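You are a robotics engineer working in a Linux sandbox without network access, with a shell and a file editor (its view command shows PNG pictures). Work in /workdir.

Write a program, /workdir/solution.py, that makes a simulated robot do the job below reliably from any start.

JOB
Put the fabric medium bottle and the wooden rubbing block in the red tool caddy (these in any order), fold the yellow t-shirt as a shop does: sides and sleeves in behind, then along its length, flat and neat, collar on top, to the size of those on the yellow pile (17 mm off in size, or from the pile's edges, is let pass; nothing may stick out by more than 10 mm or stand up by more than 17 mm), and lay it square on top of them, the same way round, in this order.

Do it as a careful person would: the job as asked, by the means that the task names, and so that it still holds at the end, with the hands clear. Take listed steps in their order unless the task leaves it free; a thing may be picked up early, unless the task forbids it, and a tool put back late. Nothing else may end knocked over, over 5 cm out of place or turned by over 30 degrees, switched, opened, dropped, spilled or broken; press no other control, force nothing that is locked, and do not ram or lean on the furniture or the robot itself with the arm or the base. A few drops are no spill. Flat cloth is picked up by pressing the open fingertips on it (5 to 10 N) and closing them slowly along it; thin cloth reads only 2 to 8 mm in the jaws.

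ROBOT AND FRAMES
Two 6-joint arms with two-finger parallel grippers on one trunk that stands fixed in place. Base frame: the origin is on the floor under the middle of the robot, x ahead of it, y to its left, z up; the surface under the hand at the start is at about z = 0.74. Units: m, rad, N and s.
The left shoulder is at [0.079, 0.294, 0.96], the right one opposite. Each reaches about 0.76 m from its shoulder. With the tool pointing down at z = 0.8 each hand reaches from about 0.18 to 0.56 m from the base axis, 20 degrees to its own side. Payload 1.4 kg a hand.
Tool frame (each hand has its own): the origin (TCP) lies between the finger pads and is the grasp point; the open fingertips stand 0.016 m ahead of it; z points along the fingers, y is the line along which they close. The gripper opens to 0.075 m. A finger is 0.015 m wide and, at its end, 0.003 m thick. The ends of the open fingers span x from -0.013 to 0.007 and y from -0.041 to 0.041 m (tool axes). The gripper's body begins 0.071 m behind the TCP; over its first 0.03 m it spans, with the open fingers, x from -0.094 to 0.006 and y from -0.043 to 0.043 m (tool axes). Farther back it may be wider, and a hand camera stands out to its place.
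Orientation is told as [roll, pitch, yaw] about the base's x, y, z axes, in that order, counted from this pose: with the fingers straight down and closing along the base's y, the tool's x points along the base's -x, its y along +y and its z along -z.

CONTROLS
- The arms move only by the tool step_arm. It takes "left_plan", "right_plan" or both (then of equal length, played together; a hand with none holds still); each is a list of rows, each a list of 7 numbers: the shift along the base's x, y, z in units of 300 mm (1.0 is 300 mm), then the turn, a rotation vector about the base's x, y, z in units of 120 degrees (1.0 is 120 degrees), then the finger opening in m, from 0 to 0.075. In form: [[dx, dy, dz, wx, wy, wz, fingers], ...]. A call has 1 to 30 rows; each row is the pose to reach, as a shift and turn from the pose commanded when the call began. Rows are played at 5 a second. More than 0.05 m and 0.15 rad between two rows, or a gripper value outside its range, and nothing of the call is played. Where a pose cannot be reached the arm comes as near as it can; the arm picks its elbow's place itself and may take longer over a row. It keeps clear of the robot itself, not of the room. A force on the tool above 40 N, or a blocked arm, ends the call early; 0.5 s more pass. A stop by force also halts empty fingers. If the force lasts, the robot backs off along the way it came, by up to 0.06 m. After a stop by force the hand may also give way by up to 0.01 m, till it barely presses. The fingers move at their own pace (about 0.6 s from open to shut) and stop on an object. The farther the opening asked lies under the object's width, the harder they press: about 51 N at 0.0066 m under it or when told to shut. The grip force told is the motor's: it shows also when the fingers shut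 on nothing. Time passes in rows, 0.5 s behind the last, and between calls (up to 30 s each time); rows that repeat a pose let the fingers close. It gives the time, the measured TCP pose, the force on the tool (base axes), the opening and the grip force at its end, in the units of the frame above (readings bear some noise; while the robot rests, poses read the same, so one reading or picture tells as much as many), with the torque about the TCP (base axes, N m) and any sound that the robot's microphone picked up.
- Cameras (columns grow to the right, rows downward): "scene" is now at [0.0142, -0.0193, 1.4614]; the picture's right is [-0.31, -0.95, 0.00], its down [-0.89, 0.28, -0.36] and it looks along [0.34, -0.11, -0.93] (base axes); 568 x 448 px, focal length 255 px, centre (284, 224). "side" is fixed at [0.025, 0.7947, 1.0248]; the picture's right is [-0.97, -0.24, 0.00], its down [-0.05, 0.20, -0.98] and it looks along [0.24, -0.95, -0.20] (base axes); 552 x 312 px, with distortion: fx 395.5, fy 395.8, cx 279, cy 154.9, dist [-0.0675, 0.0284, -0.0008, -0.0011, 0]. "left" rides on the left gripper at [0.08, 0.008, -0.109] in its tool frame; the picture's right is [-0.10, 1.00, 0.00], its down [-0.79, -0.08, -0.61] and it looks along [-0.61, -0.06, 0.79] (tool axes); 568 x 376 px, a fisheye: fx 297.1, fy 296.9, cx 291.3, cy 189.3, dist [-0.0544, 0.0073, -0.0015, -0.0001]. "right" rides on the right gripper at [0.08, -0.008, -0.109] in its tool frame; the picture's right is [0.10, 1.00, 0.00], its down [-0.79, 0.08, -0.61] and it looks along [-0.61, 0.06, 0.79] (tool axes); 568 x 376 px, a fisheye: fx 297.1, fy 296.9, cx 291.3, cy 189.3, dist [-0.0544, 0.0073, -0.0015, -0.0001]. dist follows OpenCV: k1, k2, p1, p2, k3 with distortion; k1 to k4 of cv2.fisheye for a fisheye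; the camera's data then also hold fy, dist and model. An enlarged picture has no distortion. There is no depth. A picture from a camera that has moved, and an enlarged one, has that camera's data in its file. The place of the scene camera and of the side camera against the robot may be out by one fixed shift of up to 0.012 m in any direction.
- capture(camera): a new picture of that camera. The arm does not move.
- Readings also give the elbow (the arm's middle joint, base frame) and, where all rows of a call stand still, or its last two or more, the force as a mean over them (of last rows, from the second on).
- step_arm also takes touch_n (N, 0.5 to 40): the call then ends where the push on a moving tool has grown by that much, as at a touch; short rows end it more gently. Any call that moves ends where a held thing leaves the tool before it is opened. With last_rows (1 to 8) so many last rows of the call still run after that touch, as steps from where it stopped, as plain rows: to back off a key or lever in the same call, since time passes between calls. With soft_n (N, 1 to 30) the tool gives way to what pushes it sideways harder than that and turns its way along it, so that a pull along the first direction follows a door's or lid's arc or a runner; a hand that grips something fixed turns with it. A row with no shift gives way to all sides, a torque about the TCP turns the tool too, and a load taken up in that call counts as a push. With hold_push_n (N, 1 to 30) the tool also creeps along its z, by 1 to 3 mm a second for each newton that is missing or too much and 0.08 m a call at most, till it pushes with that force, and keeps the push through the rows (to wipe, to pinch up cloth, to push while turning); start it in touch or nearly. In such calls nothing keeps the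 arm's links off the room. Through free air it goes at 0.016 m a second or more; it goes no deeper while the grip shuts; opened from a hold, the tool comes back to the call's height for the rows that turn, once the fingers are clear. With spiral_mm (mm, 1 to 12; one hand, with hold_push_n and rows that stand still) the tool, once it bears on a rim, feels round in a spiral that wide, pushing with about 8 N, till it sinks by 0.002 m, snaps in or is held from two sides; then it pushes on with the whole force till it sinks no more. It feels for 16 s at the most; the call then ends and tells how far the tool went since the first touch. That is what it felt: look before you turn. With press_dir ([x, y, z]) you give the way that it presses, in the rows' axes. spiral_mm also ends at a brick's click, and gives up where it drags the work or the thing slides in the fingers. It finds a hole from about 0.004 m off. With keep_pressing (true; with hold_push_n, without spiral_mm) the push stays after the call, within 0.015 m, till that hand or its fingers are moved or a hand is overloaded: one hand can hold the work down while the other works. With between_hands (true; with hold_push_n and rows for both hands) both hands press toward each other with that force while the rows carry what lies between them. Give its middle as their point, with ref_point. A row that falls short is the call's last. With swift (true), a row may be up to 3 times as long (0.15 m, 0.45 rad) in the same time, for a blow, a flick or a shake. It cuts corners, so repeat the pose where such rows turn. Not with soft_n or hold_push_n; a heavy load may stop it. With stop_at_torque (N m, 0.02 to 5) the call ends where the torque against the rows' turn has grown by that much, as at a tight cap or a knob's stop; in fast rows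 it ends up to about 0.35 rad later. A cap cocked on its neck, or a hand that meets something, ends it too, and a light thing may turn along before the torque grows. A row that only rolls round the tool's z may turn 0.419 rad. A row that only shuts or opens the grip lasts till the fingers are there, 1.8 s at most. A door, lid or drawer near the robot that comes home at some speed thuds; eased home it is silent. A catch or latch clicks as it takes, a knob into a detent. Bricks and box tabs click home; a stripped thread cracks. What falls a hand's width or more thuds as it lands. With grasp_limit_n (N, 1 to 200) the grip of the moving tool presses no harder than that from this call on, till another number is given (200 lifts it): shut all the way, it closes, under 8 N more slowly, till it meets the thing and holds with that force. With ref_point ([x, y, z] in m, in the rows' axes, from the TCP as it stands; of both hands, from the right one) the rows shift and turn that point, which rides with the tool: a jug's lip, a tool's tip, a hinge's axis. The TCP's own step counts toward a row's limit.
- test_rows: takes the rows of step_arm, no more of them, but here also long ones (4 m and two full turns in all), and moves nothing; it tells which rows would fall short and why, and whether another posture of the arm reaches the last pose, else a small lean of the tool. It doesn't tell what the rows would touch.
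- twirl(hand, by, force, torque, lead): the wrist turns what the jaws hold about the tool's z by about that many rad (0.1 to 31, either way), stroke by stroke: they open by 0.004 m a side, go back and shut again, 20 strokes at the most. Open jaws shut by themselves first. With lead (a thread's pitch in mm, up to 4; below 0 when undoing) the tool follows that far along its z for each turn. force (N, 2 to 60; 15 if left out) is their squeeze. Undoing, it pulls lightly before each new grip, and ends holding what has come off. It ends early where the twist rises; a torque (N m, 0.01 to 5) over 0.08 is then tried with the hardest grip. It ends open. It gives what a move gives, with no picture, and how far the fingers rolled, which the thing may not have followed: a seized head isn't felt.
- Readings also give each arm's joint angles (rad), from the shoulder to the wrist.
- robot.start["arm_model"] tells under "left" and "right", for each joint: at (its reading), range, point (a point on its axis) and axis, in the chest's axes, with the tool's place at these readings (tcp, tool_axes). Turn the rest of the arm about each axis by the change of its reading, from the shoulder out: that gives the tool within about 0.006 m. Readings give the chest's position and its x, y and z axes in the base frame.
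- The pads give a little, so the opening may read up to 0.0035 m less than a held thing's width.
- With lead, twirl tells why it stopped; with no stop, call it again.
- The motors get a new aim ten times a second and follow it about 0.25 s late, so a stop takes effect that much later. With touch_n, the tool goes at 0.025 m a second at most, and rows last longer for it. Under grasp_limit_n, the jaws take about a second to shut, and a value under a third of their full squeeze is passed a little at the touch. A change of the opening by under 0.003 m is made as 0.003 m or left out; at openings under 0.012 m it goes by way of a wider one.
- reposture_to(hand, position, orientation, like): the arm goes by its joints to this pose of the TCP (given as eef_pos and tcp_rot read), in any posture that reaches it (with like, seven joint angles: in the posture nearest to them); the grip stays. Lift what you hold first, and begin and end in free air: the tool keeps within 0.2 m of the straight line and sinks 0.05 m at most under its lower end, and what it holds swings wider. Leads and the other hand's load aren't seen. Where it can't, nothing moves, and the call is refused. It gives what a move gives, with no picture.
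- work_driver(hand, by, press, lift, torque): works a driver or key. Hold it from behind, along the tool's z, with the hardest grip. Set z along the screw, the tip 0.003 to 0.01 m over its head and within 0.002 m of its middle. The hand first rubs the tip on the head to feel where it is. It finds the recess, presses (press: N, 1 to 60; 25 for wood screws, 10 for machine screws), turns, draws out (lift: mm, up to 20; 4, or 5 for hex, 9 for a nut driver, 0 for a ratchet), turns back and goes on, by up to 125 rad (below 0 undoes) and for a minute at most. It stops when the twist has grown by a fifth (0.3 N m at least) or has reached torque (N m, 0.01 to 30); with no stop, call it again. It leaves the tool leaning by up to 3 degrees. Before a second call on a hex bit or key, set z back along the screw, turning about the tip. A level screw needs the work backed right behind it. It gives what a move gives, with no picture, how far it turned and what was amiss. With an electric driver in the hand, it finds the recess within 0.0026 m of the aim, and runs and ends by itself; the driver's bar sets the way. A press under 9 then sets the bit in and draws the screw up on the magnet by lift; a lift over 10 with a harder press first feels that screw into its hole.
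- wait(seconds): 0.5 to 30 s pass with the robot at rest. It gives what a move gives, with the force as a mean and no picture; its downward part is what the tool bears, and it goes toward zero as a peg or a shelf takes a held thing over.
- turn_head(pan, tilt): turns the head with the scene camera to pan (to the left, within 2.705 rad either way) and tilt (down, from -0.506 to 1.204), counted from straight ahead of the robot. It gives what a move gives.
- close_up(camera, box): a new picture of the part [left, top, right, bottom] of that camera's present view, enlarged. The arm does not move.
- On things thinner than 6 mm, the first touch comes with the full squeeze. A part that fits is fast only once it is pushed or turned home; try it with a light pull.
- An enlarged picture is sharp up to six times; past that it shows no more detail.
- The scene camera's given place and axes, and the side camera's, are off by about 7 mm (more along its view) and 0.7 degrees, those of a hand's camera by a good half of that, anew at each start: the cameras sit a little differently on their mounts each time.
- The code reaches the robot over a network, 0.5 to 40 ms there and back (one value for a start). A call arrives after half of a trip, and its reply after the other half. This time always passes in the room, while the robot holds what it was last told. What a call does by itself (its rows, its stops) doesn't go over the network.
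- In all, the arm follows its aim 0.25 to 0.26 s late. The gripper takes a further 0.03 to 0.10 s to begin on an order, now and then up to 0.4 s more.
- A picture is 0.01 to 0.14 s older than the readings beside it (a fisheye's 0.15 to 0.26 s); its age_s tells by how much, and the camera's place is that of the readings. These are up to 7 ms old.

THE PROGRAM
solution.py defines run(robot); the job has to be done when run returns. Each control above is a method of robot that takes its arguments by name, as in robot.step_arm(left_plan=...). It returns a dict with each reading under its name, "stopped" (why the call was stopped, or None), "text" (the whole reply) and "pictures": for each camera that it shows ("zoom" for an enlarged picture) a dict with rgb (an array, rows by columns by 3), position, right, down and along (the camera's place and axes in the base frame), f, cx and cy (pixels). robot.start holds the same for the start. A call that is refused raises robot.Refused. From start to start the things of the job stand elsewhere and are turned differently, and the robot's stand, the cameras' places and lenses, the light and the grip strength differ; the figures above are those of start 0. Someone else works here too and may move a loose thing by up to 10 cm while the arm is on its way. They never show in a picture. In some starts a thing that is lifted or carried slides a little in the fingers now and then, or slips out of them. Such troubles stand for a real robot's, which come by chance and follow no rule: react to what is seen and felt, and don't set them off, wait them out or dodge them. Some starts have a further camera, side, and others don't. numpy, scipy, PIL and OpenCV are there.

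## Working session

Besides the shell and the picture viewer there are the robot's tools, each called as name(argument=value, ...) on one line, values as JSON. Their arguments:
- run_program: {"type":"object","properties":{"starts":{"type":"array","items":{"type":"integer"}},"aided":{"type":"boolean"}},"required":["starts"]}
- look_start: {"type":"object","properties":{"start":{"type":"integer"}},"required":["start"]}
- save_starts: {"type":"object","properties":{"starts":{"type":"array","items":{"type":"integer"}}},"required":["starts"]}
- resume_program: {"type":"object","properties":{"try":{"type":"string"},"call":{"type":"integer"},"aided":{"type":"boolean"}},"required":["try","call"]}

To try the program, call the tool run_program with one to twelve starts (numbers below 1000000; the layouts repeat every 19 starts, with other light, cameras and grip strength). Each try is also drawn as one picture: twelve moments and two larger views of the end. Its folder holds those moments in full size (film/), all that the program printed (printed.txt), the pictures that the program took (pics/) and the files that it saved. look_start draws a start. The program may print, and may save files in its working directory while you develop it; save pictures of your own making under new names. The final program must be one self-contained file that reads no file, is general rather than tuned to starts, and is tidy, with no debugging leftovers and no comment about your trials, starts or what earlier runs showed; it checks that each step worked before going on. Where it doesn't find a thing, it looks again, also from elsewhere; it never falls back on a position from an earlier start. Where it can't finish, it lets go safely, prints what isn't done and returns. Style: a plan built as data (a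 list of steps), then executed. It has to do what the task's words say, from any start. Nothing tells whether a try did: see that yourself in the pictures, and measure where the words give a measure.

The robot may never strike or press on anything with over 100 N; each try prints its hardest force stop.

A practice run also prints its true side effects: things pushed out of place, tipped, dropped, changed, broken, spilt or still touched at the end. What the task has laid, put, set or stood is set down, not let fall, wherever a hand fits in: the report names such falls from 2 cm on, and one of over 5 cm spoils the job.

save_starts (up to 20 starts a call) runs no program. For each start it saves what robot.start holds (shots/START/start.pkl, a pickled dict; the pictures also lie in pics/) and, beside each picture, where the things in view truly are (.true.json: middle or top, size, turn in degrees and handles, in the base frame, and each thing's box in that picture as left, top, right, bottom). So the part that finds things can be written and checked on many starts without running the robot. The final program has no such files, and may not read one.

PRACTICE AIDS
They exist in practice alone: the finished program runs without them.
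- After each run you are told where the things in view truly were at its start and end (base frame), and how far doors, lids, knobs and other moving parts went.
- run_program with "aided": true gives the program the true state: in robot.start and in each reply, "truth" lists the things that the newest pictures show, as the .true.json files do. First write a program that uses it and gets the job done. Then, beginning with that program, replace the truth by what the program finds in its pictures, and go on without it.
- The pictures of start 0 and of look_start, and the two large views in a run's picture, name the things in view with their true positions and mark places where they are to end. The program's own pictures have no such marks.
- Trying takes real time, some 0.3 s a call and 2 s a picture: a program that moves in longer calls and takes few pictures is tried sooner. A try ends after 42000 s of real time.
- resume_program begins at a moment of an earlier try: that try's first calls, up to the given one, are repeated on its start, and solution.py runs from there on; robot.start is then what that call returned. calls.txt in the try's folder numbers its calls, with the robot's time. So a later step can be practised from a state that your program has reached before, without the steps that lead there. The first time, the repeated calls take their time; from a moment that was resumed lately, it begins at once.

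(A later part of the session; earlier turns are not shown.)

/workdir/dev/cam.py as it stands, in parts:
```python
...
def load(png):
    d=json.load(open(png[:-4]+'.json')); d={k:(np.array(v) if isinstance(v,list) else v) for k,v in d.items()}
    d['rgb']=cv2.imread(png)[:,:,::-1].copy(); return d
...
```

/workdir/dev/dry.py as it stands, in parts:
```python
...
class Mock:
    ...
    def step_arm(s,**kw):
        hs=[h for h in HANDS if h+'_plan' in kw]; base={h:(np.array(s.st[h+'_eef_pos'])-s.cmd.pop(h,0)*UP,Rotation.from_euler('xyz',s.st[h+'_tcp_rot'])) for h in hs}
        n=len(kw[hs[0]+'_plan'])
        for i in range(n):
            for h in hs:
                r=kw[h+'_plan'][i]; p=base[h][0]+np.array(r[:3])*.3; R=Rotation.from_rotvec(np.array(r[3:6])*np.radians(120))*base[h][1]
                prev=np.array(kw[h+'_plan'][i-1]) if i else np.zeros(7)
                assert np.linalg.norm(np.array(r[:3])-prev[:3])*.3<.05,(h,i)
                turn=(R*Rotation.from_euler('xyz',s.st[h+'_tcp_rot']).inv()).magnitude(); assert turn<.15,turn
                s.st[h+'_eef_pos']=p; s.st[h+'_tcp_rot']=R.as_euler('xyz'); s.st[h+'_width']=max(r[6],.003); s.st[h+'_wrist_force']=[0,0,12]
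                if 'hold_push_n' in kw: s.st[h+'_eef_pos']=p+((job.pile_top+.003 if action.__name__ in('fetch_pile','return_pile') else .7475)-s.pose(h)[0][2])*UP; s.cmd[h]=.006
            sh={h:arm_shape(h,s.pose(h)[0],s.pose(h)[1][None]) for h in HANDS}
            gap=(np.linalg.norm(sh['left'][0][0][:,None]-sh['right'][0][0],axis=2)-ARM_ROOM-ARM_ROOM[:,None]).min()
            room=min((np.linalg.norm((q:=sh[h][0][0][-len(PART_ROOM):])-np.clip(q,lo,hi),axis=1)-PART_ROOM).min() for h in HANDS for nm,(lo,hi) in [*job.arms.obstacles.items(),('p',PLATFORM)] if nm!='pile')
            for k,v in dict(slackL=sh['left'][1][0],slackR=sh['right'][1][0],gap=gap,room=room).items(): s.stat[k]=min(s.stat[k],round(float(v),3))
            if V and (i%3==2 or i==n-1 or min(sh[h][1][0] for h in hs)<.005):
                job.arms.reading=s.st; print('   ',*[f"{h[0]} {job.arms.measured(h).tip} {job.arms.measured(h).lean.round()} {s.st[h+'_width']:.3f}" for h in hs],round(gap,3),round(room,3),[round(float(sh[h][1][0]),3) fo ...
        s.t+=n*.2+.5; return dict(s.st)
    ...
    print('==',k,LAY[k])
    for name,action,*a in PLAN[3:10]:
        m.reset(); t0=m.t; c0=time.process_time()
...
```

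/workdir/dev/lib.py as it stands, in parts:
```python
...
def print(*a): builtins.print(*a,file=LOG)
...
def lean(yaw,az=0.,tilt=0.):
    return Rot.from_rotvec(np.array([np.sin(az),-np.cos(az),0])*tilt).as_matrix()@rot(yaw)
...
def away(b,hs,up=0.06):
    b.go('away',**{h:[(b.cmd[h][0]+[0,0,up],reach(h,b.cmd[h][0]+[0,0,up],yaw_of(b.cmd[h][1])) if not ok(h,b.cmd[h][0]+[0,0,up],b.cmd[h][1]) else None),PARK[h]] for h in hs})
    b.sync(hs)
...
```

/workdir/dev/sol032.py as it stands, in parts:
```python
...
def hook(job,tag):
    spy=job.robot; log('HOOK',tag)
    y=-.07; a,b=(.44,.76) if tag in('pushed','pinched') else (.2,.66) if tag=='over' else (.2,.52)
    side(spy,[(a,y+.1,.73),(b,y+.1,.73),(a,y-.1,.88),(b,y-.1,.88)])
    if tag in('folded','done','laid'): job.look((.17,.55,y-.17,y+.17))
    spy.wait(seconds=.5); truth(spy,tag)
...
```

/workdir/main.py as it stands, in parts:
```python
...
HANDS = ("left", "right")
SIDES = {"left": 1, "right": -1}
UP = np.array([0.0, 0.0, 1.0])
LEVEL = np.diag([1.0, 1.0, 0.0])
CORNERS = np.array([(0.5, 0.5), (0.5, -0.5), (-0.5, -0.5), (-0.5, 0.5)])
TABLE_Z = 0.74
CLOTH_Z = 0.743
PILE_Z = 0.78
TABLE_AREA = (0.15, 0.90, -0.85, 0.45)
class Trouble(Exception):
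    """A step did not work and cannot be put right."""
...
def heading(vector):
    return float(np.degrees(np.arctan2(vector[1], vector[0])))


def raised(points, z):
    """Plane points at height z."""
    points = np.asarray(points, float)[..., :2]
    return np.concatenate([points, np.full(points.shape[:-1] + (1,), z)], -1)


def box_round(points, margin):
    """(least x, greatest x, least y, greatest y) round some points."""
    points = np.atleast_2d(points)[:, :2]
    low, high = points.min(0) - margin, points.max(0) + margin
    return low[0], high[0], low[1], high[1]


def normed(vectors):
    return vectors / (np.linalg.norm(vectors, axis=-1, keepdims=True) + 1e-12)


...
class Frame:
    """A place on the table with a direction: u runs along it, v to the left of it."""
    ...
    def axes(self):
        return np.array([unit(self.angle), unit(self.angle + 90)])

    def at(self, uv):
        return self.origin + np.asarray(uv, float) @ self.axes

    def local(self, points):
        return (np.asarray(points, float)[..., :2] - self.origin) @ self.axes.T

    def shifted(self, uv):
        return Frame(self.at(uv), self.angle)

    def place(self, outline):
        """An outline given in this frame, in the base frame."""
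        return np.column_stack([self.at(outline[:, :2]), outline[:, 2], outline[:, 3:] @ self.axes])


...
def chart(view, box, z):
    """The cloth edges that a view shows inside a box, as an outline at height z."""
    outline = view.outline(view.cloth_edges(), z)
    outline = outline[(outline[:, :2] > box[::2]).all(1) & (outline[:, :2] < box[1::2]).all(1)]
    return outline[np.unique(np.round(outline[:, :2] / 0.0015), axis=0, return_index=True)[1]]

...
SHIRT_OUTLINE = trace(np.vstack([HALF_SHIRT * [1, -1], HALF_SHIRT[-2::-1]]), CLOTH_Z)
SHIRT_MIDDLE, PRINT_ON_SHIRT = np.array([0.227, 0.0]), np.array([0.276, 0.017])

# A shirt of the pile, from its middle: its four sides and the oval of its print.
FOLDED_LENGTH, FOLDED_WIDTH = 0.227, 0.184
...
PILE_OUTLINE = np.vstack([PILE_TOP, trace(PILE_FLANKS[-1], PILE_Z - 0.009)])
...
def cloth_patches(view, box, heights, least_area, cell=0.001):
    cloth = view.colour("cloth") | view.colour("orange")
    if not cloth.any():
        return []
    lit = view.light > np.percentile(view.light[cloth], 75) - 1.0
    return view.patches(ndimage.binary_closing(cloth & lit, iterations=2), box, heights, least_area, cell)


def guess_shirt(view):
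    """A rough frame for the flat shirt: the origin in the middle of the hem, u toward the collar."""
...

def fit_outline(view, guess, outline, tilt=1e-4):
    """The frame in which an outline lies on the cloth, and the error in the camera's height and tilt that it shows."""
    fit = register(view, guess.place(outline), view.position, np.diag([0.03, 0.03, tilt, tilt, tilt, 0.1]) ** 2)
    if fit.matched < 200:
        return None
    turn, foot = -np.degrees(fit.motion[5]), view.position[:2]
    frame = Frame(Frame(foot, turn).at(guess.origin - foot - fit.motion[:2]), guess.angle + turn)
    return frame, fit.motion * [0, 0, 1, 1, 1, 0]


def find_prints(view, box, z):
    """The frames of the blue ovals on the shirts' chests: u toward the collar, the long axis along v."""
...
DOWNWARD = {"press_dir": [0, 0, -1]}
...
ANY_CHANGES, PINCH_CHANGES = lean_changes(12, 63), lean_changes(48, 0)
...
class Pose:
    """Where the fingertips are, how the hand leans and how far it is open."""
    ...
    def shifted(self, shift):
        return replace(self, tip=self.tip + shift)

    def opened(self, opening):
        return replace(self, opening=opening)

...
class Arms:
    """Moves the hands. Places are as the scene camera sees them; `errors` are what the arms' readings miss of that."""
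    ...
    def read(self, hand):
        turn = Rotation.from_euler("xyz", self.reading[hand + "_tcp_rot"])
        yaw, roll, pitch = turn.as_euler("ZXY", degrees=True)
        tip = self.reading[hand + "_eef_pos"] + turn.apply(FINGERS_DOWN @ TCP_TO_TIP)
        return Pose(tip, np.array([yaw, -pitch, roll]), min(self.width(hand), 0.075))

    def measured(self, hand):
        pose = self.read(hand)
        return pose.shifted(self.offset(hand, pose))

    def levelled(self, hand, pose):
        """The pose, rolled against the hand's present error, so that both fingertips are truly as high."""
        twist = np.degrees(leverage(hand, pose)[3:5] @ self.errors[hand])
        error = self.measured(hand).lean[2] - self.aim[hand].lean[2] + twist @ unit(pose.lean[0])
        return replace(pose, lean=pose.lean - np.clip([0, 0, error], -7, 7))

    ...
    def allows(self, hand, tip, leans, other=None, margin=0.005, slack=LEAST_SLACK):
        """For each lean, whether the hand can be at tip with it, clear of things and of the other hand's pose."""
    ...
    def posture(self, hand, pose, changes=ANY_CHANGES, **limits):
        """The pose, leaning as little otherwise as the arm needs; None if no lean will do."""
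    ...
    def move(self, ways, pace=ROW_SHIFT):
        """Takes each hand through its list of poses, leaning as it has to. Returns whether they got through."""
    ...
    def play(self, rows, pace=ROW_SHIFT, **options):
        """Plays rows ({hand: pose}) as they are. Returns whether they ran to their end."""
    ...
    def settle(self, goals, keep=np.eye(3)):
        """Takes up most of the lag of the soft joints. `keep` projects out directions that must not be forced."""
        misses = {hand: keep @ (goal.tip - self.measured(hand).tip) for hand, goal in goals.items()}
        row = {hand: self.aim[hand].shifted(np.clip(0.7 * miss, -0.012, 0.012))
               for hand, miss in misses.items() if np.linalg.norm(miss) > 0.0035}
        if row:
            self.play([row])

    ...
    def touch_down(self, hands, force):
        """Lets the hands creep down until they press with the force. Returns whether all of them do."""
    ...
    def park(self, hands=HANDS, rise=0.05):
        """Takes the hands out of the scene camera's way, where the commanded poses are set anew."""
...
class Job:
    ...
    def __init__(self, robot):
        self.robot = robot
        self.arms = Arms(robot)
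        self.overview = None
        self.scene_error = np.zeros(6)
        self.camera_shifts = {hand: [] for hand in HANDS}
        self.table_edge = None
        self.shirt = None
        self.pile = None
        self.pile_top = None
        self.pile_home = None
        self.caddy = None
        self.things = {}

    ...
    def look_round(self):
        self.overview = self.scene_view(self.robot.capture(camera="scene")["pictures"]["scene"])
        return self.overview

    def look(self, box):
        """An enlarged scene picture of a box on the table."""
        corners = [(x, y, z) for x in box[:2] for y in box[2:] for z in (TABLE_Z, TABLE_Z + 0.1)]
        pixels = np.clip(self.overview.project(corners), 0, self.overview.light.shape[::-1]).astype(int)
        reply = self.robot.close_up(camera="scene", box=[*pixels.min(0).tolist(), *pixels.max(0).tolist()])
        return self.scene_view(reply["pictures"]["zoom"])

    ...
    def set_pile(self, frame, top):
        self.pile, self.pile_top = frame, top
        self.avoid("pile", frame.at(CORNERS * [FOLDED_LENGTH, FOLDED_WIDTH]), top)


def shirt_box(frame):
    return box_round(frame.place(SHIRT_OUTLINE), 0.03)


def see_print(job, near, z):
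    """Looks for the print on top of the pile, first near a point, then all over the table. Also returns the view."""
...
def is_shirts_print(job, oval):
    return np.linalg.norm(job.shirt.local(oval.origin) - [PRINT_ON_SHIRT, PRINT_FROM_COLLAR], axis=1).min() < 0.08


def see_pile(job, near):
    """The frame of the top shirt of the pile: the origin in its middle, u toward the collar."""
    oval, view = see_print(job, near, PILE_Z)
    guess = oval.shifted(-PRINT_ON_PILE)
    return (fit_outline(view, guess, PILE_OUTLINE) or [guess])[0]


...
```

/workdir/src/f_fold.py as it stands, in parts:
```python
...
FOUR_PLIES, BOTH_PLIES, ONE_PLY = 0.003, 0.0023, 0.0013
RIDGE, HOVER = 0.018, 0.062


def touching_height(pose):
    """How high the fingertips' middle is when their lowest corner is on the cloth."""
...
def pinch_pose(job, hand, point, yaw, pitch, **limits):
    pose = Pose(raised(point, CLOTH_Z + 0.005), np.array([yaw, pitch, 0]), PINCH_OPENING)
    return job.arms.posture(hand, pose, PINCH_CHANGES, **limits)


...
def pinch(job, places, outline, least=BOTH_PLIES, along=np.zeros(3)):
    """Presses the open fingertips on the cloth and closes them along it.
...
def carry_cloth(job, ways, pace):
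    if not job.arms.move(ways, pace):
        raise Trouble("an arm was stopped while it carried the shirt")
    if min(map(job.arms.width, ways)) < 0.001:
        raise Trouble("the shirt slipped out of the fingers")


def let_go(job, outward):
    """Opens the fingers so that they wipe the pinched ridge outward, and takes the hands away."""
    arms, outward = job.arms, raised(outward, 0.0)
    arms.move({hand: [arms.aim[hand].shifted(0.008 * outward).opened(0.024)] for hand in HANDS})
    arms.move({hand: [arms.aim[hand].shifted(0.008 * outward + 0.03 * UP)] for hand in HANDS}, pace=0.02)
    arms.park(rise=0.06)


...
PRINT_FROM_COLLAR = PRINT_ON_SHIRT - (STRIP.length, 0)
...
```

View /workdir/dev/t.png

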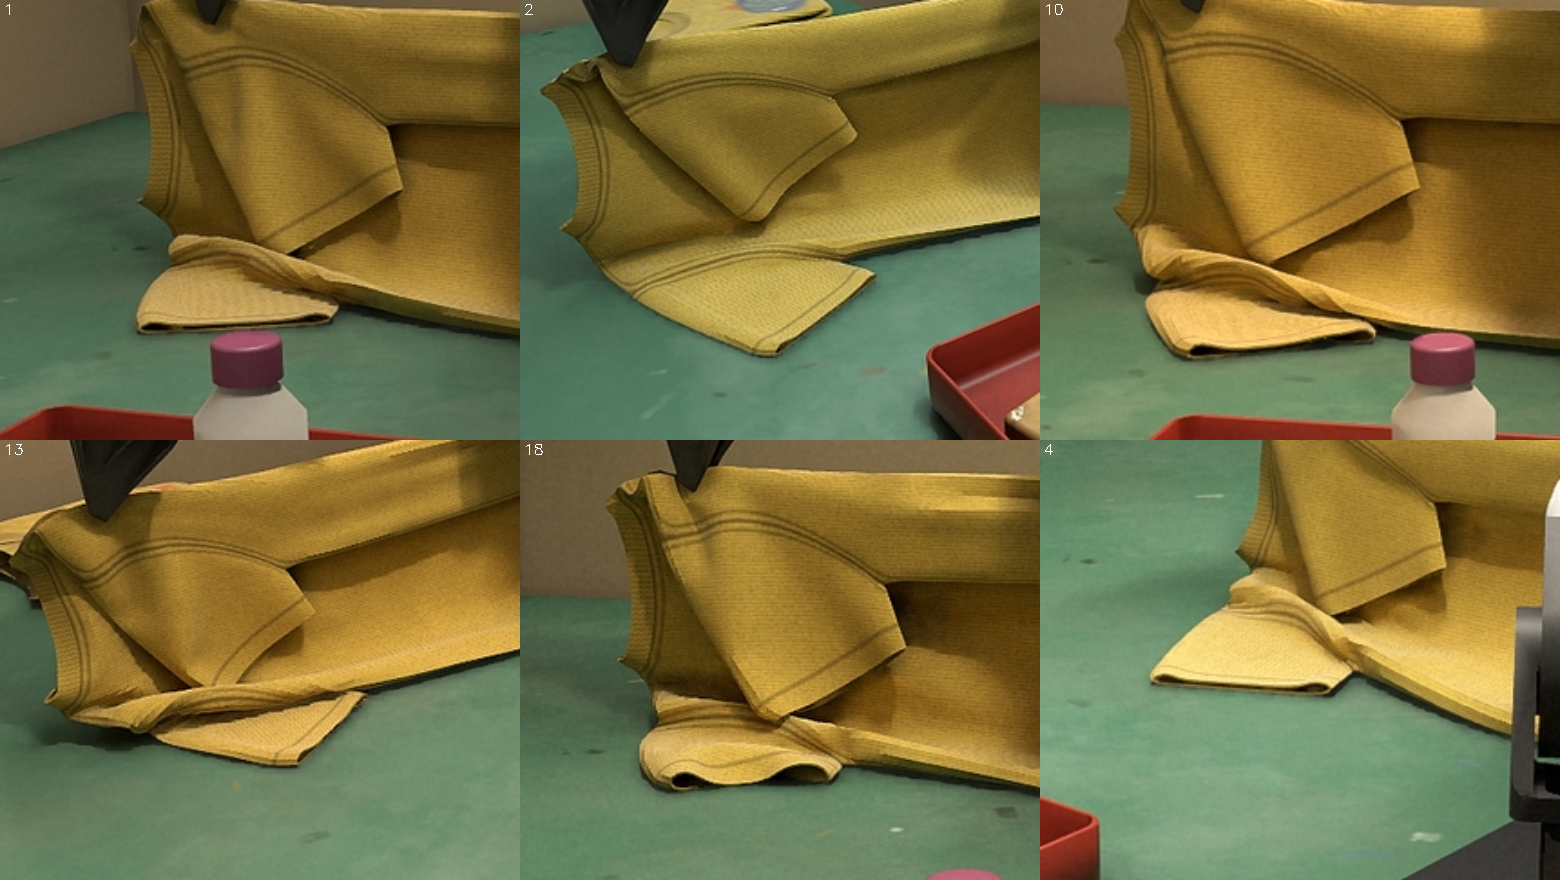

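```bash
cd /workdir; cat > dev/an52.py <<'E'
import sys,pickle; sys.path.insert(0,'/workdir')
import numpy as np, main as M
from main import *
class R: start=pickle.load(open('/workdir/shots/0/start.pkl','rb'))
a=Arms(R)
XY=sorted({(.193,-.14),(.243,-.19),(.293,-.29),(.193,-.19),(.343,-.14),(.243,-.14),(.293,-.19),(.293,-.24),(.343,-.19),(.243,-.24),(.193,-.24),(.293,-.14),(.193,-.09)})
for x,y in XY:
    p=a.posture('left',Pose(raised((x+.028,y+.092),CLOTH_Z+.005),np.array([0,0,0]),.045),PINCH_CHANGES); print((x,y),p.lean)
f=lambda p:None if p is None else p.lean.astype(int)
for ang in(-5,0):
  for y in(.02,-.04,-.07,-.1):
    for x in(.245,.28,.305):
        c=Frame(np.array([x,y]),ang)
        P=lambda u,v,h,lean:Pose(raised(c.at((u,v)),CLOTH_Z+h),np.array(lean),0)
        Rr=a.posture('right',P(.398,-.018,.012,(ang,30,0))); Rv=a.posture('right',P(.398,-.217,.166,(ang,30,0)))
        Lv=a.posture('left',P(.022,-.217,.166,(ang,0,0)),other=Rv); Le=a.posture('left',P(.022,-.018,.012,(ang,0,-30)),other=Rr)
        Lm=a.posture('left',P(.45-.232,-.037,.005,(-98,38,0)),PINCH_CHANGES)
        print(ang,y,x,'R end',f(Rr),'L rev',f(Lv),'L end',f(Le),'L mid',f(Lm))
E
python3 dev/an52.py; grep -h "grip<pinch" runs/031_start2/log.txt | head -3 | cut -c1-150
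```

```text
(0.193, -0.24) [0 0 0]
(0.193, -0.19) [0 0 0]
(0.193, -0.14) [0 0 0]
(0.193, -0.09) [0 0 0]
(0.243, -0.24) [0 2 0]
(0.243, -0.19) [0 0 0]
(0.243, -0.14) [0 0 0]
(0.293, -0.29) [-30  24   0]
(0.293, -0.24) [ 0 12  0]
(0.293, -0.19) [0 0 0]
(0.293, -0.14) [0 0 0]
(0.343, -0.19) [0 8 0]
(0.343, -0.14) [0 0 0]
-5 0.02 0.245 R end [-5 40  6] L rev [  1 -10 -24] L end [ -5  -2 -27] L mid [-98  38   0]
-5 0.02 0.28 R end [-5 46 12] L rev [  1  -2 -24] L end [ -5   0 -30] L mid [-98  38   0]
-5 0.02 0.305 R end [-5 46 27] L rev [  1   4 -24] L end [ -5   0 -30] L mid [-98  40   0]
-5 -0.04 0.245 R end [-5 34  3] L rev [  7 -16 -36] L end [ -5  -2 -27] L mid [-98  38   0]
-5 -0.04 0.28 R end [-5 42  6] L rev [  1  -6 -39] L end [ -5   0 -30] L mid [-98  42   0]
-5 -0.04 0.305 R end [-5 48  6] L rev [ -5   4 -39] L end [ -5   0 -30] L mid [-86  42   0]
-5 -0.07 0.245 R end [-5 32  3] L rev [  7 -18 -45] L end [ -5  -2 -27] L mid [-98  38   0]
-5 -0.07 0.28 R end [-5 40  3] L rev [  1  -6 -48] L end [ -5   0 -30] L mid [-92  44   0]
-5 -0.07 0.305 R end [-5 46  3] L rev [ -5   4 -45] L end [ -5   0 -30] L mid [-80  44   0]
-5 -0.1 0.245 R end [-5 30  0] L rev [  7 -20 -54] L end [ -5  -2 -27] L mid [-98  44   0]
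-5 -0.1 0.28 R end [-5 38  0] L rev [ -5  -2 -54] L end [ -5   0 -30] L mid [-80  42   0]
-5 -0.1 0.305 R end [-5 44  3] L rev [ -5   2 -54] L end [ -5   0 -30] L mid [-68  44   0]
0 0.02 0.245 R end [ 0 46  3] L rev [  6  -6 -24] L end [  0  -2 -27] L mid [-98  38   0]
0 0.02 0.28 R end [ 0 46 24] L rev [  0   4 -24] L end [  0   0 -30] L mid [-98  38   0]
0 0.02 0.305 R end [-6 46 39] L rev [  0   4 -30] L end [  0   0 -30] L mid [-98  38   0]
0 -0.04 0.245 R end [ 0 36  6] L rev [  6 -12 -39] L end [  0  -2 -27] L mid [-98  38   0]
0 -0.04 0.28 R end [ 0 44  9] L rev [  0   2 -36] L end [  0   0 -30] L mid [-98  40   0]
0 -0.04 0.305 R end [-6 46 21] L rev [  0   4 -39] L end [  0   0 -30] L mid [-92  44   0]
0 -0.07 0.245 R end [ 0 36  0] L rev [  6 -14 -45] L end [  0  -2 -27] L mid [-98  38   0]
0 -0.07 0.28 R end [ 0 42  6] L rev [  0   0 -45] L end [  0   0 -30] L mid [-92  42   0]
0 -0.07 0.305 R end [ 0 48  9] L rev [ -6  10 -45] L end [  0   0 -30] L mid [-86  44   0]
0 -0.1 0.245 R end [ 0 32  3] L rev [  0 -10 -57] L end [  0  -2 -27] L mid [-98  42   0]
0 -0.1 0.28 R end [ 0 40  3] L rev [  0  -2 -54] L end [  0   0 -30] L mid [-86  44   0]
0 -0.1 0.305 R end [ 0 46  6] L rev [  0   2 -54] L end [  0   0 -30] L mid [-74  44   0]
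#74 t=85.3 rt=354 grip<pinch n=1 L p=[ 0.3321 -0.2024  0.7468] e=[ 4 -2  6] lean=[-30  24  -3] F=[0.8, -2.6, 8.2] w=0.0043 g=6.2
#86 t=97.2 rt=604 grip<pinch n=1 R p=[ 0.6556 -0.1838  0.7484] e=[5 3 6] lean=[ 1 32  0] F=[-11.8, -2.8, 8.7] w=0.0035 g=51.6
#123 t=141.4 rt=1390 grip<pinch n=1 L p=[ 0.4671 -0.0438  0.7474] e=[ 0 -3  6] lean=[-98  33  -1] F=[-0.7, -0.1, 8.4] w=0.0036 g=14.9
```

```bash
cd /workdir; python3 - <<'E'
s=open('src/f_fold.py').read()
a=s.index('def let_go(job, outward):')
new='''def let_go(job, hands, outward, way=RELEASE):
    """Opens the fingers so that they wipe the pinched ridge outward, and takes the hands away."""
    arms, outward = job.arms, raised(outward, 0.0)
    arms.move({hand: [arms.aim[hand].shifted(out * outward + up * UP).opened(opening) for out, up, opening in way]
               for hand in hands}, pace=0.016)
    arms.park(hands, rise=0.06)


# ---------------------------------------------------------------- the sides

HEM_POINT, SHOULDER_POINT = np.array([0.028, 0.092]), np.array([0.392, 0.092])
NEAREST_HEM, STRIP_ANGLE, STRIP_Y = 0.245, -5.0, -0.04
TAUT = 0.012
# The way of the held line as (distance to the right of where it ends, height): hanging free, down to
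# the right so that the right side lies face down, and back over it so that the left side goes under.
ZIGZAG = [(-0.06, 0.355)] * 4 + [(0.025, 0.316), (0.147, 0.234), (0.217, 0.166),
                                 (0.184, 0.166), (0.095, 0.052), (0.06, 0.026), (RIDGE, 0.012)]
TRAILING = {"left": -30, "right": 0}


def locate_shirt(job, guess, outline):
    for _ in range(2):
        view = job.look(shirt_box(guess))
        fit = fit_outline(view, guess, outline)
        if fit:
            return fit[0], chart(view, shirt_box(fit[0]), CLOTH_Z)
        guess = guess_shirt(job.look_round()) or guess
    raise Trouble("the shirt does not lie flat where it can be seen")


def draw_in(job, shirt):
    """Draws the flat shirt by its held hem till the right hand reaches the other end of the fold line."""
    arms = job.arms
    draw = normed(HEM_POINT - SHIRT_MIDDLE)
    for pull in np.arange(0, 0.16, 0.005):
        job.shirt = shirt.shifted(pull * draw)
        right = pinch_pose(job, "right", job.shirt.at(SHOULDER_POINT), shirt.angle, 25, slack=0.035)
        if job.shirt.origin[0] < 0.212 or (right and right.lean[1] < 34):
            break
    hem = arms.measured("left").tip + raised(job.shirt.origin - shirt.origin, 0.008)
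    left = Pose(hem, np.array([*arms.aim["left"].lean[:2], -10]), 0.0)
    right = pinch_pose(job, "right", job.shirt.at(SHOULDER_POINT), shirt.angle, 25)
    carry_cloth(job, {"left": [arms.posture("left", left, other=right, margin=0.025) or left]}, 0.02)


def take_hem(job):
    """Pinches the left fold line at the hem. A pinch that had to be made askew is made anew once the shirt is nearer."""
    for again in (True, False):
        shirt, outline = locate_shirt(job, job.shirt, SHIRT_OUTLINE)
        pinch(job, {"left": (shirt.at(HEM_POINT), shirt.angle, 0)}, outline)
        askew = abs(job.arms.aim["left"].lean[0] - shirt.angle) > 15
        draw_in(job, shirt)
        if not (askew and again):
            return
        let_go(job, ["left"], shirt.axes[1])


def take_shoulder(job):
    job.shirt, outline = locate_shirt(job, job.shirt, SHIRT_OUTLINE[SHIRT_OUTLINE[:, 0] > 0.24])
    pinch(job, {"right": (job.shirt.at(SHOULDER_POINT), job.shirt.angle, 25)}, outline)


def fold_sides(job):
    """Lifts the shirt by the held line and lays it down in a zigzag, which puts both sides in behind."""
    arms = job.arms
    crease = Frame(np.array([max(job.table_edge + 0.005, NEAREST_HEM), STRIP_Y]), STRIP_ANGLE)
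    held = {hand: arms.measured(hand) for hand in HANDS}
    line = held["right"].tip - held["left"].tip
    ways = {}
    for hand, u in (("left", -TAUT / 2), ("right", np.linalg.norm(line) + TAUT / 2)):
        lean = np.array([arms.aim[hand].lean[0] + crease.angle - heading(line), arms.aim[hand].lean[1], 0])
        ways[hand] = [replace(arms.aim[hand], tip=held[hand].tip + 0.04 * UP)]
        ways[hand] += [Pose(raised(crease.at((HEM_POINT[0] + u, -aside)), CLOTH_Z + height), lean, 0.0)
                       for aside, height in ZIGZAG]
        ways[hand][-3:] = [replace(pose, lean=lean + (0, 0, TRAILING[hand])) for pose in ways[hand][-3:]]
    carry_cloth(job, {hand: way[:5] for hand, way in ways.items()}, pace=0.025)
    carry_cloth(job, {hand: way[5:8] for hand, way in ways.items()}, pace=0.025)
    job.hook("reversal")
    carry_cloth(job, {hand: way[8:] for hand, way in ways.items()}, pace=0.025)
    across = raised(crease.axes[1], 0.0)
    arms.settle({hand: way[-1] for hand, way in ways.items()}, keep=np.outer(across, across))
    let_go(job, HANDS, crease.axes[1])
    job.shirt = crease.shifted((SHIRT_LENGTH, -FOLDED_WIDTH / 2))
    job.hook("strip")


# ---------------------------------------------------------------- the partly folded shirt

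# From here on the shirt's frame has its origin on the middle line, level with the collar's tips.
STRIP_THICKNESS, PACKET_THICKNESS = 0.011, 0.024


def see_folded(job, length, z):
    """A view of the partly folded shirt, and the points that it covers at height z."""
    middle = job.shirt.shifted((-length / 2, 0))
    for box in (box_round(middle.at(CORNERS * [length, FOLDED_WIDTH]), 0.06), TABLE_AREA):
        view = job.look(box)
        patches = cloth_patches(view, box, [z], length / 10)
        if patches:
            return view, min(patches, key=lambda patch: np.linalg.norm(patch.mean(0) - middle.origin))
    raise Trouble("the shirt is not in view")


def folded_edges(view, points, thickness):
    """The edges in space of the partly folded shirt: its rim half way up, its print on top."""
    inside, outline = cKDTree(points[::7]), []
    for part, inner in ((0.4, False), (1.0, True)):
        edges = chart(view, box_round(points, 0.02), CLOTH_Z + part * thickness)
        cover = inside.query_ball_point(edges[:, :2], 0.01, return_length=True)
        outline.append(edges[(cover > 0) & ((cover > 36) == inner)])
    return np.vstack(outline)


def find_collar(view, guess, z):
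    """The point between the collar's tips, which lie at height z near the origin of a frame."""
    patches = cloth_patches(view, box_round(guess.origin, 0.13), [z], 0.002)
    if not patches:
        raise Trouble("the collar is not in view")
    points = np.vstack(patches)
    for _ in range(2):
        u, v = guess.local(points).T
        tips = [points[np.where((abs(side * v - 0.055) < 0.028) & (u < 0.07), u, -1).argmax()] for side in (1, -1)]
        guess = Frame(np.mean(tips, 0), guess.angle)
    return guess.origin


def find_marks(job, view, points, floor, thickness):
    """The middles of the collar and of the print of the partly folded shirt."""
    oval = next(find_prints(view, box_round(points, 0.0), floor + thickness), None)
    if oval is None:
        raise Trouble("the shirt does not lie face up")
    guess = Frame(oval.origin, job.shirt.angle).shifted(-PRINT_FROM_COLLAR)
    return np.array([find_collar(view, guess, floor + 0.003), oval.origin])


def frame_through(marks, points):
    """The frame in which two points lie at two marks, the first of them exactly."""
    return Frame(points[0], heading(points[0] - points[1]) - heading(marks[0] - marks[1])).shifted(-marks[0])


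def side_line(frame, points, side):
    """A frame along the left (1) or right (-1) edge of the shirt with its sides folded in."""
    u, v = frame.local(points).T
    stations = np.arange(0.05 - SHIRT_LENGTH, -0.055, 0.01)
    edge = [side * np.max(side * v[abs(u - station) < 0.002], initial=-1.0) for station in stations]
    slope, offset = np.polyfit(stations, edge, 1)
    return Frame(frame.at((0, offset)), frame.angle + np.degrees(np.arctan(slope)))


def measure_strip(job):
    """Sets the frame of the shirt with its sides folded in, and the places of its marks. Returns its width and edges."""
    view, points = see_folded(job, SHIRT_LENGTH, CLOTH_Z + 0.4 * STRIP_THICKNESS)
    marks = find_marks(job, view, points, CLOTH_Z, STRIP_THICKNESS)
    job.shirt = Frame(marks[0], job.shirt.angle)
    for _ in range(2):
        left, right = (side_line(job.shirt, points, side) for side in (1, -1))
        job.shirt = Frame((left.origin + right.origin) / 2, (left.angle + right.angle) / 2)
    job.marks = job.shirt.local(marks)
    middle = (-SHIRT_LENGTH / 2, 0)
    return np.linalg.norm(left.at(middle) - right.at(middle)), folded_edges(view, points, STRIP_THICKNESS)


def measure_packet(job):
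    """Sets the frame, the length and the edges of the folded shirt."""
    view, points = see_folded(job, FOLDED_LENGTH, CLOTH_Z + 0.4 * PACKET_THICKNESS)
    job.shirt = frame_through(job.marks, find_marks(job, view, points, CLOTH_Z, PACKET_THICKNESS))
    u, v = job.shirt.local(points).T
    job.packet_length = -np.mean([u[abs(v - side * PINCH_ASIDE) < 0.008].min(initial=0.0) for side in (1, -1)])
    job.packet_edges = folded_edges(view, points, PACKET_THICKNESS)


# ---------------------------------------------------------------- the length

# How far the last fold lies from the collar's tips, and each pinch from the middle line.
FOLD_FROM_COLLAR, PINCH_ASIDE = 0.222, 0.055
# How the hands are held across the shirt, as (yaw, pitch): leaning apart, with their bodies side by side.
CROSS_LEANS = {"left": (-98, 38), "right": (78, 36)}
# The way of the held fold as (distance toward the collar, height): up and on till the hem stands on
# its edge, then back, which tips the hem over. Both ends stay on the table, and so the sides stay in.
TUCKING = [(0.005, 0.035), (0.06, 0.115), (0.135, 0.162), (0.06, 0.152), (-0.1, 0.15), (-0.14, 0.1), (-0.165, 0.04), (-0.19, 0.016)]


def pinch_across(job, u, outline, least):
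    """Pinches the folded shirt near both its sides. Returns where in its frame each hand holds it."""
    pinch(job, {hand: (job.shirt.at((u, side * PINCH_ASIDE)), *CROSS_LEANS[hand]) for hand, side in SIDES.items()},
          outline, least=least, along=raised(job.shirt.axes[0], 0.0))
    return {hand: job.shirt.local(job.arms.measured(hand).tip) for hand in HANDS}


def held_pose(hand, point, z, tilt=0):
    """A pose of a hand that holds the shirt across; a tilt swings its fingertips toward the collar."""
    return Pose(raised(point, z), np.array([*CROSS_LEANS[hand], SIDES[hand] * tilt]), 0.0)


def fold_length(job):
    """Lifts the middle of the shirt and lays the collar half over the hem half."""
    width, outline = measure_strip(job)
    print("width", width, job.shirt, job.marks)
    held = pinch_across(job, -FOLD_FROM_COLLAR, outline, FOUR_PLIES)
    print("held", held)
    ways = {hand: [held_pose(hand, job.shirt.at((u - FOLD_FROM_COLLAR, held[hand][1] + 0.002 * side)), CLOTH_Z + height)
                   for u, height in TUCKING] for hand, side in SIDES.items()}
    carry_cloth(job, ways, 0.03)
    let_go(job, HANDS, -job.shirt.axes[0])
    job.shirt = job.shirt.shifted((TUCKING[-1][0] - RIDGE, 0))
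    job.hook("folded")


# ---------------------------------------------------------------- sliding

PILE_SPOTS, PILE_PRESS = [(0, 0), (-0.03, 0.015), (-0.05, 0.03)], 9
PACKET_SPOTS, PACKET_PRESS = [(-0.12, 0), (-0.135, 0), (-0.15, 0)], 5
WORKING_ANGLE, WORKING_GAP = -3.0, 0.025


def press_poses(job, frames, spots, z):
    """The right hand's poses on one spot of a thing as it goes through some frames, with the fingertips side by side."""
    for spot, yaw, pitch in itertools.product(spots, (0, -10, 10, -20, 20), sorted(range(-20, 42, 4), key=abs)):
        poses = [Pose(raised(frame.at(spot), z), np.array([frame.angle + yaw, pitch, 0]), 0.075) for frame in frames]
        if all(job.arms.allows("right", pose.tip, pose.lean)[0] for pose in poses):
            return poses
    raise Trouble("a shirt is out of reach")


def slide(job, poses, force):
    """Presses the fingertips on what lies at the first pose and slides it through the others."""
    arms, start = job.arms, poses[0]
    arms.move({"right": [start.shifted(0.08 * UP), start.shifted(0.035 * UP)]})
    arms.play([{"right": arms.levelled("right", start).shifted(0.012 * UP)}])
    if arms.touch_down(["right"], force):
        offset, twist = arms.measured("right").tip - start.tip, arms.aim["right"].lean - start.lean
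        for end in poses[1:]:
            for _ in range(2 if end is poses[-1] else 1):
                miss = LEVEL @ (end.tip + offset - arms.measured("right").tip)
                if np.linalg.norm(miss) > 0.004:
                    arms.play([{"right": Pose(arms.aim["right"].tip + miss, end.lean + twist, end.opening)}], pace=0.02,
                              hold_push_n=force, **DOWNWARD)
    eased = replace(arms.aim["right"], tip=raised(arms.measured("right").tip, arms.aim["right"].tip[2]))
    arms.play([{"right": eased}, {"right": eased.shifted(0.05 * UP)}], pace=0.015)
    arms.park(["right"], rise=0.04)


def working_place(job):
    """Where the pile is put for the shirt to be laid on it: within reach of both hands, a hand's room from the caddy."""
    y = min(-0.06, job.arms.obstacles["caddy"][0][1] - FOLDED_WIDTH / 2 - 0.085)
    return Frame(np.array([max(0.35, job.table_edge + 0.06), y]), WORKING_ANGLE)


def push_shirt_out(job):
    """Slides the folded shirt outward, to make room for the pile between it and the robot."""
    measure_packet(job)
    for _ in range(3):
        goal = working_place(job).shifted((FOLDED_LENGTH / 2 + WORKING_GAP + job.packet_length, 0))
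        slide(job, press_poses(job, [job.shirt, goal], PACKET_SPOTS, CLOTH_Z + 0.012), PACKET_PRESS)
        job.shirt = goal
        measure_packet(job)
        job.hook("pushed")
        if np.linalg.norm(job.shirt.origin - goal.origin) < 0.02 and abs(job.shirt.angle - goal.angle) < 6:
            return
    raise Trouble("the shirt does not slide")


def fetch_pile(job):
    """Slides the pile in line with the shirt, behind its fold."""
    job.pile_home = see_pile(job, job.pile.origin)
    job.set_pile(job.pile_home, PILE_Z)
    goal = job.shirt.shifted((-job.packet_length - WORKING_GAP - FOLDED_LENGTH / 2, 0))
    for _ in range(4):
        beside = [goal.shifted((0, -0.22))] if goal.local(job.pile.origin)[1] < -0.25 else []
        slide(job, press_poses(job, [job.pile, *beside, goal], PILE_SPOTS, PILE_Z + 0.003), PILE_PRESS)
        job.set_pile(see_pile(job, goal.origin), PILE_Z)
        if np.linalg.norm(job.pile.origin - goal.origin) < 0.014 and abs(job.pile.angle - goal.angle) < 6:
            return
    raise Trouble("the pile does not come within reach of both hands")


# ---------------------------------------------------------------- onto the pile

FOLD_PINCH, DRAG_TILT = 0.026, 15
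# The way of the held fold over the pile as (distance short of where it is thought to end, height).
DRAWING = [(0.14, 0.04), (0.04, 0.034), (0.005, 0.018)]
# The way of the opening fingers that lays the pinched fold over, as (outward, up, opening).
SMOOTHING = [(0.012, 0.0, 0.03), (0.02, 0.01, 0.03), (0.034, 0.004, 0.03), (0.042, -0.004, 0.03), (0.042, 0.03, 0.03)]


def pile_view(job):
    return job.look(box_round(job.pile.origin, 0.19))


def near_end(job):
    """The edges of the pile's near end, which stay in view while the shirt is drawn on, in the pile's frame."""
    edges = chart(pile_view(job), box_round(job.pile.origin, 0.16), PILE_Z - 0.007)
    outline = np.column_stack([job.pile.local(edges), edges[:, 2], edges[:, 3:] @ job.pile.axes.T])
    return outline[(outline[:, 0] < -0.075) & (abs(outline[:, 1]) < 0.11)]


def lay_on_pile(job):
    """Takes the folded shirt by its fold and draws it up onto the pile, which pulls both its halves straight."""
    arms, length, pile_end = job.arms, job.packet_length, near_end(job)
    held = pinch_across(job, FOLD_PINCH - length, np.vstack([job.packet_edges, job.pile.place(PILE_OUTLINE)]), BOTH_PLIES)
    print("held", held)
    ways = {}
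    for hand, side in SIDES.items():
        u, v = held[hand] + (0, 0.002 * side)
        ways[hand] = [held_pose(hand, job.shirt.at((u - back, v)), CLOTH_Z + height, tilt)
                      for back, height, tilt in ((0.002, 0.035, 0), (0.025, 0.075, DRAG_TILT))]
        ways[hand] += [held_pose(hand, job.pile.at((length / 2 + u + RIDGE + short, v)), PILE_Z + height, DRAG_TILT)
                       for short, height in DRAWING]
    carry_cloth(job, ways, 0.02)
    grip = np.mean(list(held.values()), 0)
    job.shirt = job.pile.shifted((length / 2 + 0.025, 0))
    for first in (True, False, False):
        view = pile_view(job)
        fit = fit_outline(view, job.pile, pile_end, least=60) if first else None
        job.set_pile(fit[0] if fit else job.pile, PILE_Z)
        hands = np.mean([arms.measured(hand).tip[:2] for hand in HANDS], 0)
        job.shirt = frame_through([job.marks[0], grip], [find_collar(view, job.shirt.shifted(job.marks[0]), PILE_Z + 0.004), hands])
        goal = job.pile.shifted((length / 2, 0))
        print("LAY", job.pile, goal.local(job.shirt.origin), job.shirt.angle - goal.angle, job.shirt.local(hands))
        job.hook("laid")
        if np.abs(goal.local(job.shirt.at([(0, 0), (-length, 0)])) - [(0, 0), (-length, 0)]).max() < 0.004:
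            break
        carry_cloth(job, {hand: [replace(arms.aim[hand], tip=raised(goal.at(job.shirt.local(arms.aim[hand].tip)), PILE_Z + 0.016))]
                          for hand in HANDS}, 0.012)
        job.shirt = goal
    let_go(job, HANDS, -job.pile.axes[0], SMOOTHING)
    job.set_pile(job.pile, PILE_Z + PACKET_THICKNESS)
    job.hook("done")


# ---------------------------------------------------------------- the pile's way back

# How the hand is held against the pile's left foot, as (yaw, pitch), so that only the fingertips touch.
PUSH_LEANS = [(90, -12), (90, -20), (-90, 44)]
PUSH_GAP, PUSH_DOWN = 0.02, 4


def stroke(job, goal, lean):
    """The right hand's poses, as far as it reaches, for pushing the pile to goal, and where the pile then is."""
    pile, poses = job.pile, []
    way = pile.local(goal.origin)
    contact = (-0.055 * np.clip(way[0] / max(abs(way[1]), 0.01), -0.5, 0.5), FOLDED_WIDTH / 2)
    frames = [pile.shifted((0, PUSH_GAP))] + [Frame(pile.at(part * way), pile.angle + part * (goal.angle - pile.angle))
                                              for part in np.linspace(0, 1, 2 + int(abs(way[1]) / 0.02))]
    for frame in frames:
        job.set_pile(frame if poses else pile, job.pile_top)
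        pose = Pose(raised(frame.at(contact), TABLE_Z + 0.01), np.array([frame.angle + lean[0], lean[1], 0]), 0.075)
        if not job.arms.allows("right", pose.tip, pose.lean, slack=0.016)[0]:
            break
        poses.append(pose)
    job.set_pile(pile, job.pile_top)
    return poses, frames[len(poses) - 1]


def push_pile(job, goal):
    """Slides the pile toward goal with the fingertips on the table against its foot."""
    arms = job.arms
    poses, end = max((stroke(job, goal, lean) for lean in PUSH_LEANS), key=lambda found: len(found[0]))
    if len(poses) < 3:
        raise Trouble("the hand does not get beside the pile")
    arms.move({"right": [poses[0].shifted(0.11 * UP)]})
    arms.settle({"right": poses[0]}, keep=LEVEL)
    arms.play([{"right": replace(arms.aim["right"], tip=raised(arms.aim["right"].tip, TABLE_Z + 0.02))}], pace=0.02)
    if arms.touch_down(["right"], PUSH_DOWN) and arms.measured("right").tip[2] < TABLE_Z + 0.03:
        level = arms.aim["right"].tip[2] - poses[0].tip[2]
        arms.play([{"right": pose.shifted(level * UP)} for pose in poses[1:]], hold_push_n=PUSH_DOWN, **DOWNWARD)
        job.set_pile(end, job.pile_top)
        arms.play([{"right": arms.aim["right"].shifted(raised(0.025 * end.axes[1], 0.012))}])
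    arms.park(["right"], rise=0.1)


def return_pile(job):
    """Slides the pile back to its place, following it by the print of the shirt that now lies on top."""
    home, job.shirt = job.pile_home, None
    marker, _ = see_print(job, job.pile.origin, job.pile_top)
    slip, twist = marker.local(job.pile.origin), job.pile.angle - marker.angle
    for _ in range(5):
        push_pile(job, home)
        marker, _ = see_print(job, job.pile.origin, job.pile_top)
        job.set_pile(Frame(marker.at(slip), marker.angle + twist), job.pile_top)
        print("PILE", job.pile, home)
        job.hook("home")
        if np.linalg.norm(job.pile.origin - home.origin) < 0.028 and abs(job.pile.angle - home.angle) < 15:
            return
    raise Trouble("the pile is not back in its place")
'''
s=s[:a]+new
s=s.replace("RIDGE, HOVER = 0.018, 0.062\n","RIDGE, HOVER = 0.018, 0.062\n# The way of the opening fingers as (outward, up, opening).\nRELEASE = [(0.008, 0.0, 0.024), (0.016, 0.03, 0.024)]\n")
open('src/f_fold.py','w').write(s)
s=open('src/c_find.py').read()
s=s.replace("SHIRT_MIDDLE, PRINT_ON_SHIRT = np.array([0.227, 0.0]), np.array([0.276, 0.017])\n","SHIRT_LENGTH, SHIRT_MIDDLE, PRINT_ON_SHIRT = 0.45, np.array([0.227, 0.0]), np.array([0.276, 0.017])\nPRINT_FROM_COLLAR = PRINT_ON_SHIRT - (SHIRT_LENGTH, 0)\n")
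s=s.replace("def fit_outline(view, guess, outline, tilt=1e-4):","def fit_outline(view, guess, outline, tilt=1e-4, least=200):").replace("fit.matched < 200","fit.matched < least")
open('src/c_find.py','w').write(s)
s=open('src/e_job.py').read()
s=s.replace("    return np.linalg.norm(job.shirt.local(oval.origin) - [PRINT_ON_SHIRT, PRINT_FROM_COLLAR], axis=1).min() < 0.08","    return job.shirt and np.linalg.norm(job.shirt.local(oval.origin) - [PRINT_ON_SHIRT, PRINT_FROM_COLLAR], axis=1).min() < 0.08")
s=s.replace("        self.shirt = None\n","        self.shirt = None\n        self.marks = None\n        self.packet_length = None\n        self.packet_edges = None\n")
open('src/e_job.py','w').write(s)
E
sh dev/build.sh; grep -n "PILE_FROM\|PILE_FOLD" main.py | cut -c1-120
cat > dev/dry_stubs.py <<'E'
E0=np.zeros((0,5))
M.locate_shirt=lambda job,g,o:(g,None); M.see_pile=lambda job,near:Frame(near,job.pile.angle if np.allclose(near,job.pile.origin) else job.shirt.angle)
def ms(job): job.marks=np.array([(0,0),(-.174,.017)]); return .184,E0
def mp(job): job.packet_length=.23; job.packet_edges=E0
M.measure_strip=ms; M.measure_packet=mp; M.near_end=lambda job:E0; M.pile_view=lambda job:None; M.fit_outline=lambda *a,**k:None
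M.find_collar=lambda view,g,z:g.origin
M.see_print=lambda job,near,z:(job.pile,None)
E
sed -i "s/for name,action,\*a in PLAN\[3:10\]:/for name,action,*a in PLAN[3:]:/; s/in('fetch_pile','return_pile')/in('fetch_pile',)/" dev/dry.py
python3 dev/dry.py 10 2 13; python3 dev/dry.py -q 2>&1 | cut -c1-150
```

```text
319:PILE_FOLD = [(-0.103, 0.08), (-0.109, 0.04), (-0.112, 0), (-0.109, -0.05), (-0.1, -0.082)]
323:PILE_FROM = {side: np.vstack([PILE_TOP, trace(PILE_FOLD, PILE_Z - 0.007), trace(PILE_FLANKS[-side], PILE_Z - 0.003),
== 10 (0.243, -0.19, 0.368, -0.542, -5)
  take_hem        t=9 cpu=0.2 {'slackL': 0.045, 'slackR': 0.095, 'gap': 0.139, 'room': 0.004, 'turn': 0} [ 0.257 -0.092  0.751] [ 0.42 -0.42  1.28] [  0.   0. -10.] [-15.  80.   0.]
  take_shoulder   t=8 cpu=0.2 {'slackL': 0.112, 'slackR': 0.023, 'gap': 0.025, 'room': 0.009, 'turn': 0} [ 0.257 -0.092  0.751] [ 0.621 -0.092  0.742] [  0.   0. -10.] [ 0. 31.  0.]
  fold_sides      t=18 cpu=2.8 {'slackL': 0.023, 'slackR': 0.022, 'gap': 0.005, 'room': 0.006, 'turn': 0}
  fold_length     t=21 cpu=1.4 {'slackL': 0.022, 'slackR': 0.023, 'gap': 0.04, 'room': 0.0, 'turn': 0}
  push_shirt_out  t=14 cpu=0.4 {'slackL': 0.172, 'slackR': 0.021, 'gap': 0.344, 'room': 0.021, 'turn': 0}
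  fetch_pile      t=17 cpu=0.4 {'slackL': 0.172, 'slackR': 0.08, 'gap': 0.302, 'room': 0.074, 'turn': 0} [ 0.35 -0.06] -3
  lay_on_pile     t=21 cpu=1.1 {'slackL': 0.022, 'slackR': 0.097, 'gap': 0.026, 'room': 0.0, 'turn': 0} [ 0.35 -0.06] -3
  TROUBLE slide the pile back to its place the hand does not get beside the pile
== 2 (0.293, -0.29, 0.425, -0.682, 3)
  take_hem        t=25 cpu=0.8 {'slackL': 0.022, 'slackR': 0.095, 'gap': 0.091, 'room': 0.001, 'turn': 0} [ 0.285 -0.181  0.753] [ 0.42 -0.42  1.28] [ 42. -10. -10.] [-15.  80.   0.]
  take_shoulder   t=8 cpu=0.2 {'slackL': 0.064, 'slackR': 0.022, 'gap': 0.025, 'room': 0.036, 'turn': 0} [ 0.285 -0.181  0.753] [ 0.649 -0.181  0.742] [ 42. -10. -10.] [ 0. 31.  0.]
  fold_sides      t=18 cpu=2.9 {'slackL': 0.023, 'slackR': 0.022, 'gap': 0.004, 'room': 0.007, 'turn': 0}
  fold_length     t=21 cpu=1.4 {'slackL': 0.022, 'slackR': 0.024, 'gap': 0.024, 'room': 0.002, 'turn': 0}
  push_shirt_out  t=14 cpu=0.4 {'slackL': 0.171, 'slackR': 0.019, 'gap': 0.364, 'room': 0.04, 'turn': 0}
  fetch_pile      t=17 cpu=0.5 {'slackL': 0.171, 'slackR': 0.024, 'gap': 0.359, 'room': 0.022, 'turn': 0} [ 0.35  -0.147] -3
  lay_on_pile     t=22 cpu=1.2 {'slackL': 0.023, 'slackR': 0.097, 'gap': 0.014, 'room': -0.002, 'turn': 0} [ 0.35  -0.147] -3
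  return_pile     t=36 cpu=0.8 {'slackL': 0.171, 'slackR': 0.036, 'gap': 0.206, 'room': -0.002, 'turn': 0} [ 0.425 -0.682] 3
== 13 (0.343, -0.14, 0.501, -0.533, 5)
  take_hem        t=10 cpu=0.7 {'slackL': 0.022, 'slackR': 0.095, 'gap': 0.236, 'room': 0.007, 'turn': 0} [0.239 0.013 0.751] [ 0.42 -0.42  1.28] [  0.   0. -10.] [-15.  80.   0.]
  take_shoulder   t=9 cpu=0.2 {'slackL': 0.205, 'slackR': 0.025, 'gap': 0.026, 'room': 0.009, 'turn': 0} [0.239 0.013 0.751] [0.603 0.013 0.744] [  0.   0. -10.] [ 0. 41.  0.]
  fold_sides      t=19 cpu=3.6 {'slackL': 0.023, 'slackR': 0.022, 'gap': 0.004, 'room': 0.001, 'turn': 0}
  fold_length     t=22 cpu=1.9 {'slackL': 0.022, 'slackR': 0.022, 'gap': 0.047, 'room': 0.004, 'turn': 0}
  push_shirt_out  t=14 cpu=0.4 {'slackL': 0.172, 'slackR': 0.023, 'gap': 0.366, 'room': 0.028, 'turn': 0}
  fetch_pile      t=17 cpu=0.4 {'slackL': 0.172, 'slackR': 0.024, 'gap': 0.298, 'room': 0.051, 'turn': 0} [ 0.358 -0.06 ] -3
  lay_on_pile     t=21 cpu=1.2 {'slackL': 0.022, 'slackR': 0.092, 'gap': 0.027, 'room': 0.0, 'turn': 0} [ 0.358 -0.06 ] -3
  TROUBLE slide the pile back to its place the hand does not get beside the pile
== 0 (0.193, -0.14, 0.338, -0.506, 10)
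  TROUBLE slide the pile back to its place the hand does not get beside the pile
== 1 (0.243, -0.19, 0.424, -0.567, -5)
  TROUBLE slide the pile back to its place the hand does not get beside the pile
== 2 (0.293, -0.29, 0.425, -0.682, 3)
== 3 (0.193, -0.19, 0.321, -0.572, 14)
  TROUBLE slide the pile back to its place the hand does not get beside the pile
== 4 (0.343, -0.14, 0.444, -0.469, -2)
  TROUBLE slide the pile back to its place the hand does not get beside the pile
== 5 (0.193, -0.19, 0.379, -0.571, -4)
  TROUBLE slide the pile back to its place the hand does not get beside the pile
== 6 (0.243, -0.14, 0.395, -0.537, -5)
  TROUBLE slide the pile back to its place the hand does not get beside the pile
== 7 (0.293, -0.19, 0.44, -0.583, -4)
  TROUBLE slide the pile back to its place the hand does not get beside the pile
== 8 (0.293, -0.24, 0.416, -0.618, 8)
== 9 (0.343, -0.19, 0.498, -0.587, 1)
  TROUBLE slide the pile back to its place the hand does not get beside the pile
== 10 (0.243, -0.19, 0.368, -0.542, -5)
  TROUBLE slide the pile back to its place the hand does not get beside the pile
== 11 (0.243, -0.24, 0.406, -0.611, 10)
== 12 (0.193, -0.24, 0.345, -0.611, 5)
== 13 (0.343, -0.14, 0.501, -0.533, 5)
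  TROUBLE slide the pile back to its place the hand does not get beside the pile
== 14 (0.293, -0.29, 0.483, -0.669, -10)
== 15 (0.243, -0.24, 0.394, -0.614, -16)
== 16 (0.293, -0.14, 0.391, -0.537, -1)
  TROUBLE slide the pile back to its place the hand does not get beside the pile
== 17 (0.193, -0.24, 0.324, -0.644, 5)
== 18 (0.193, -0.09, 0.404, -0.485, -1)
  TROUBLE slide the pile back to its place the hand does not get beside the pile
== 98 (0.343, -0.24, 0.51, -0.64, 8)
== 99 (0.293, -0.29, 0.49, -0.69, -12)
```

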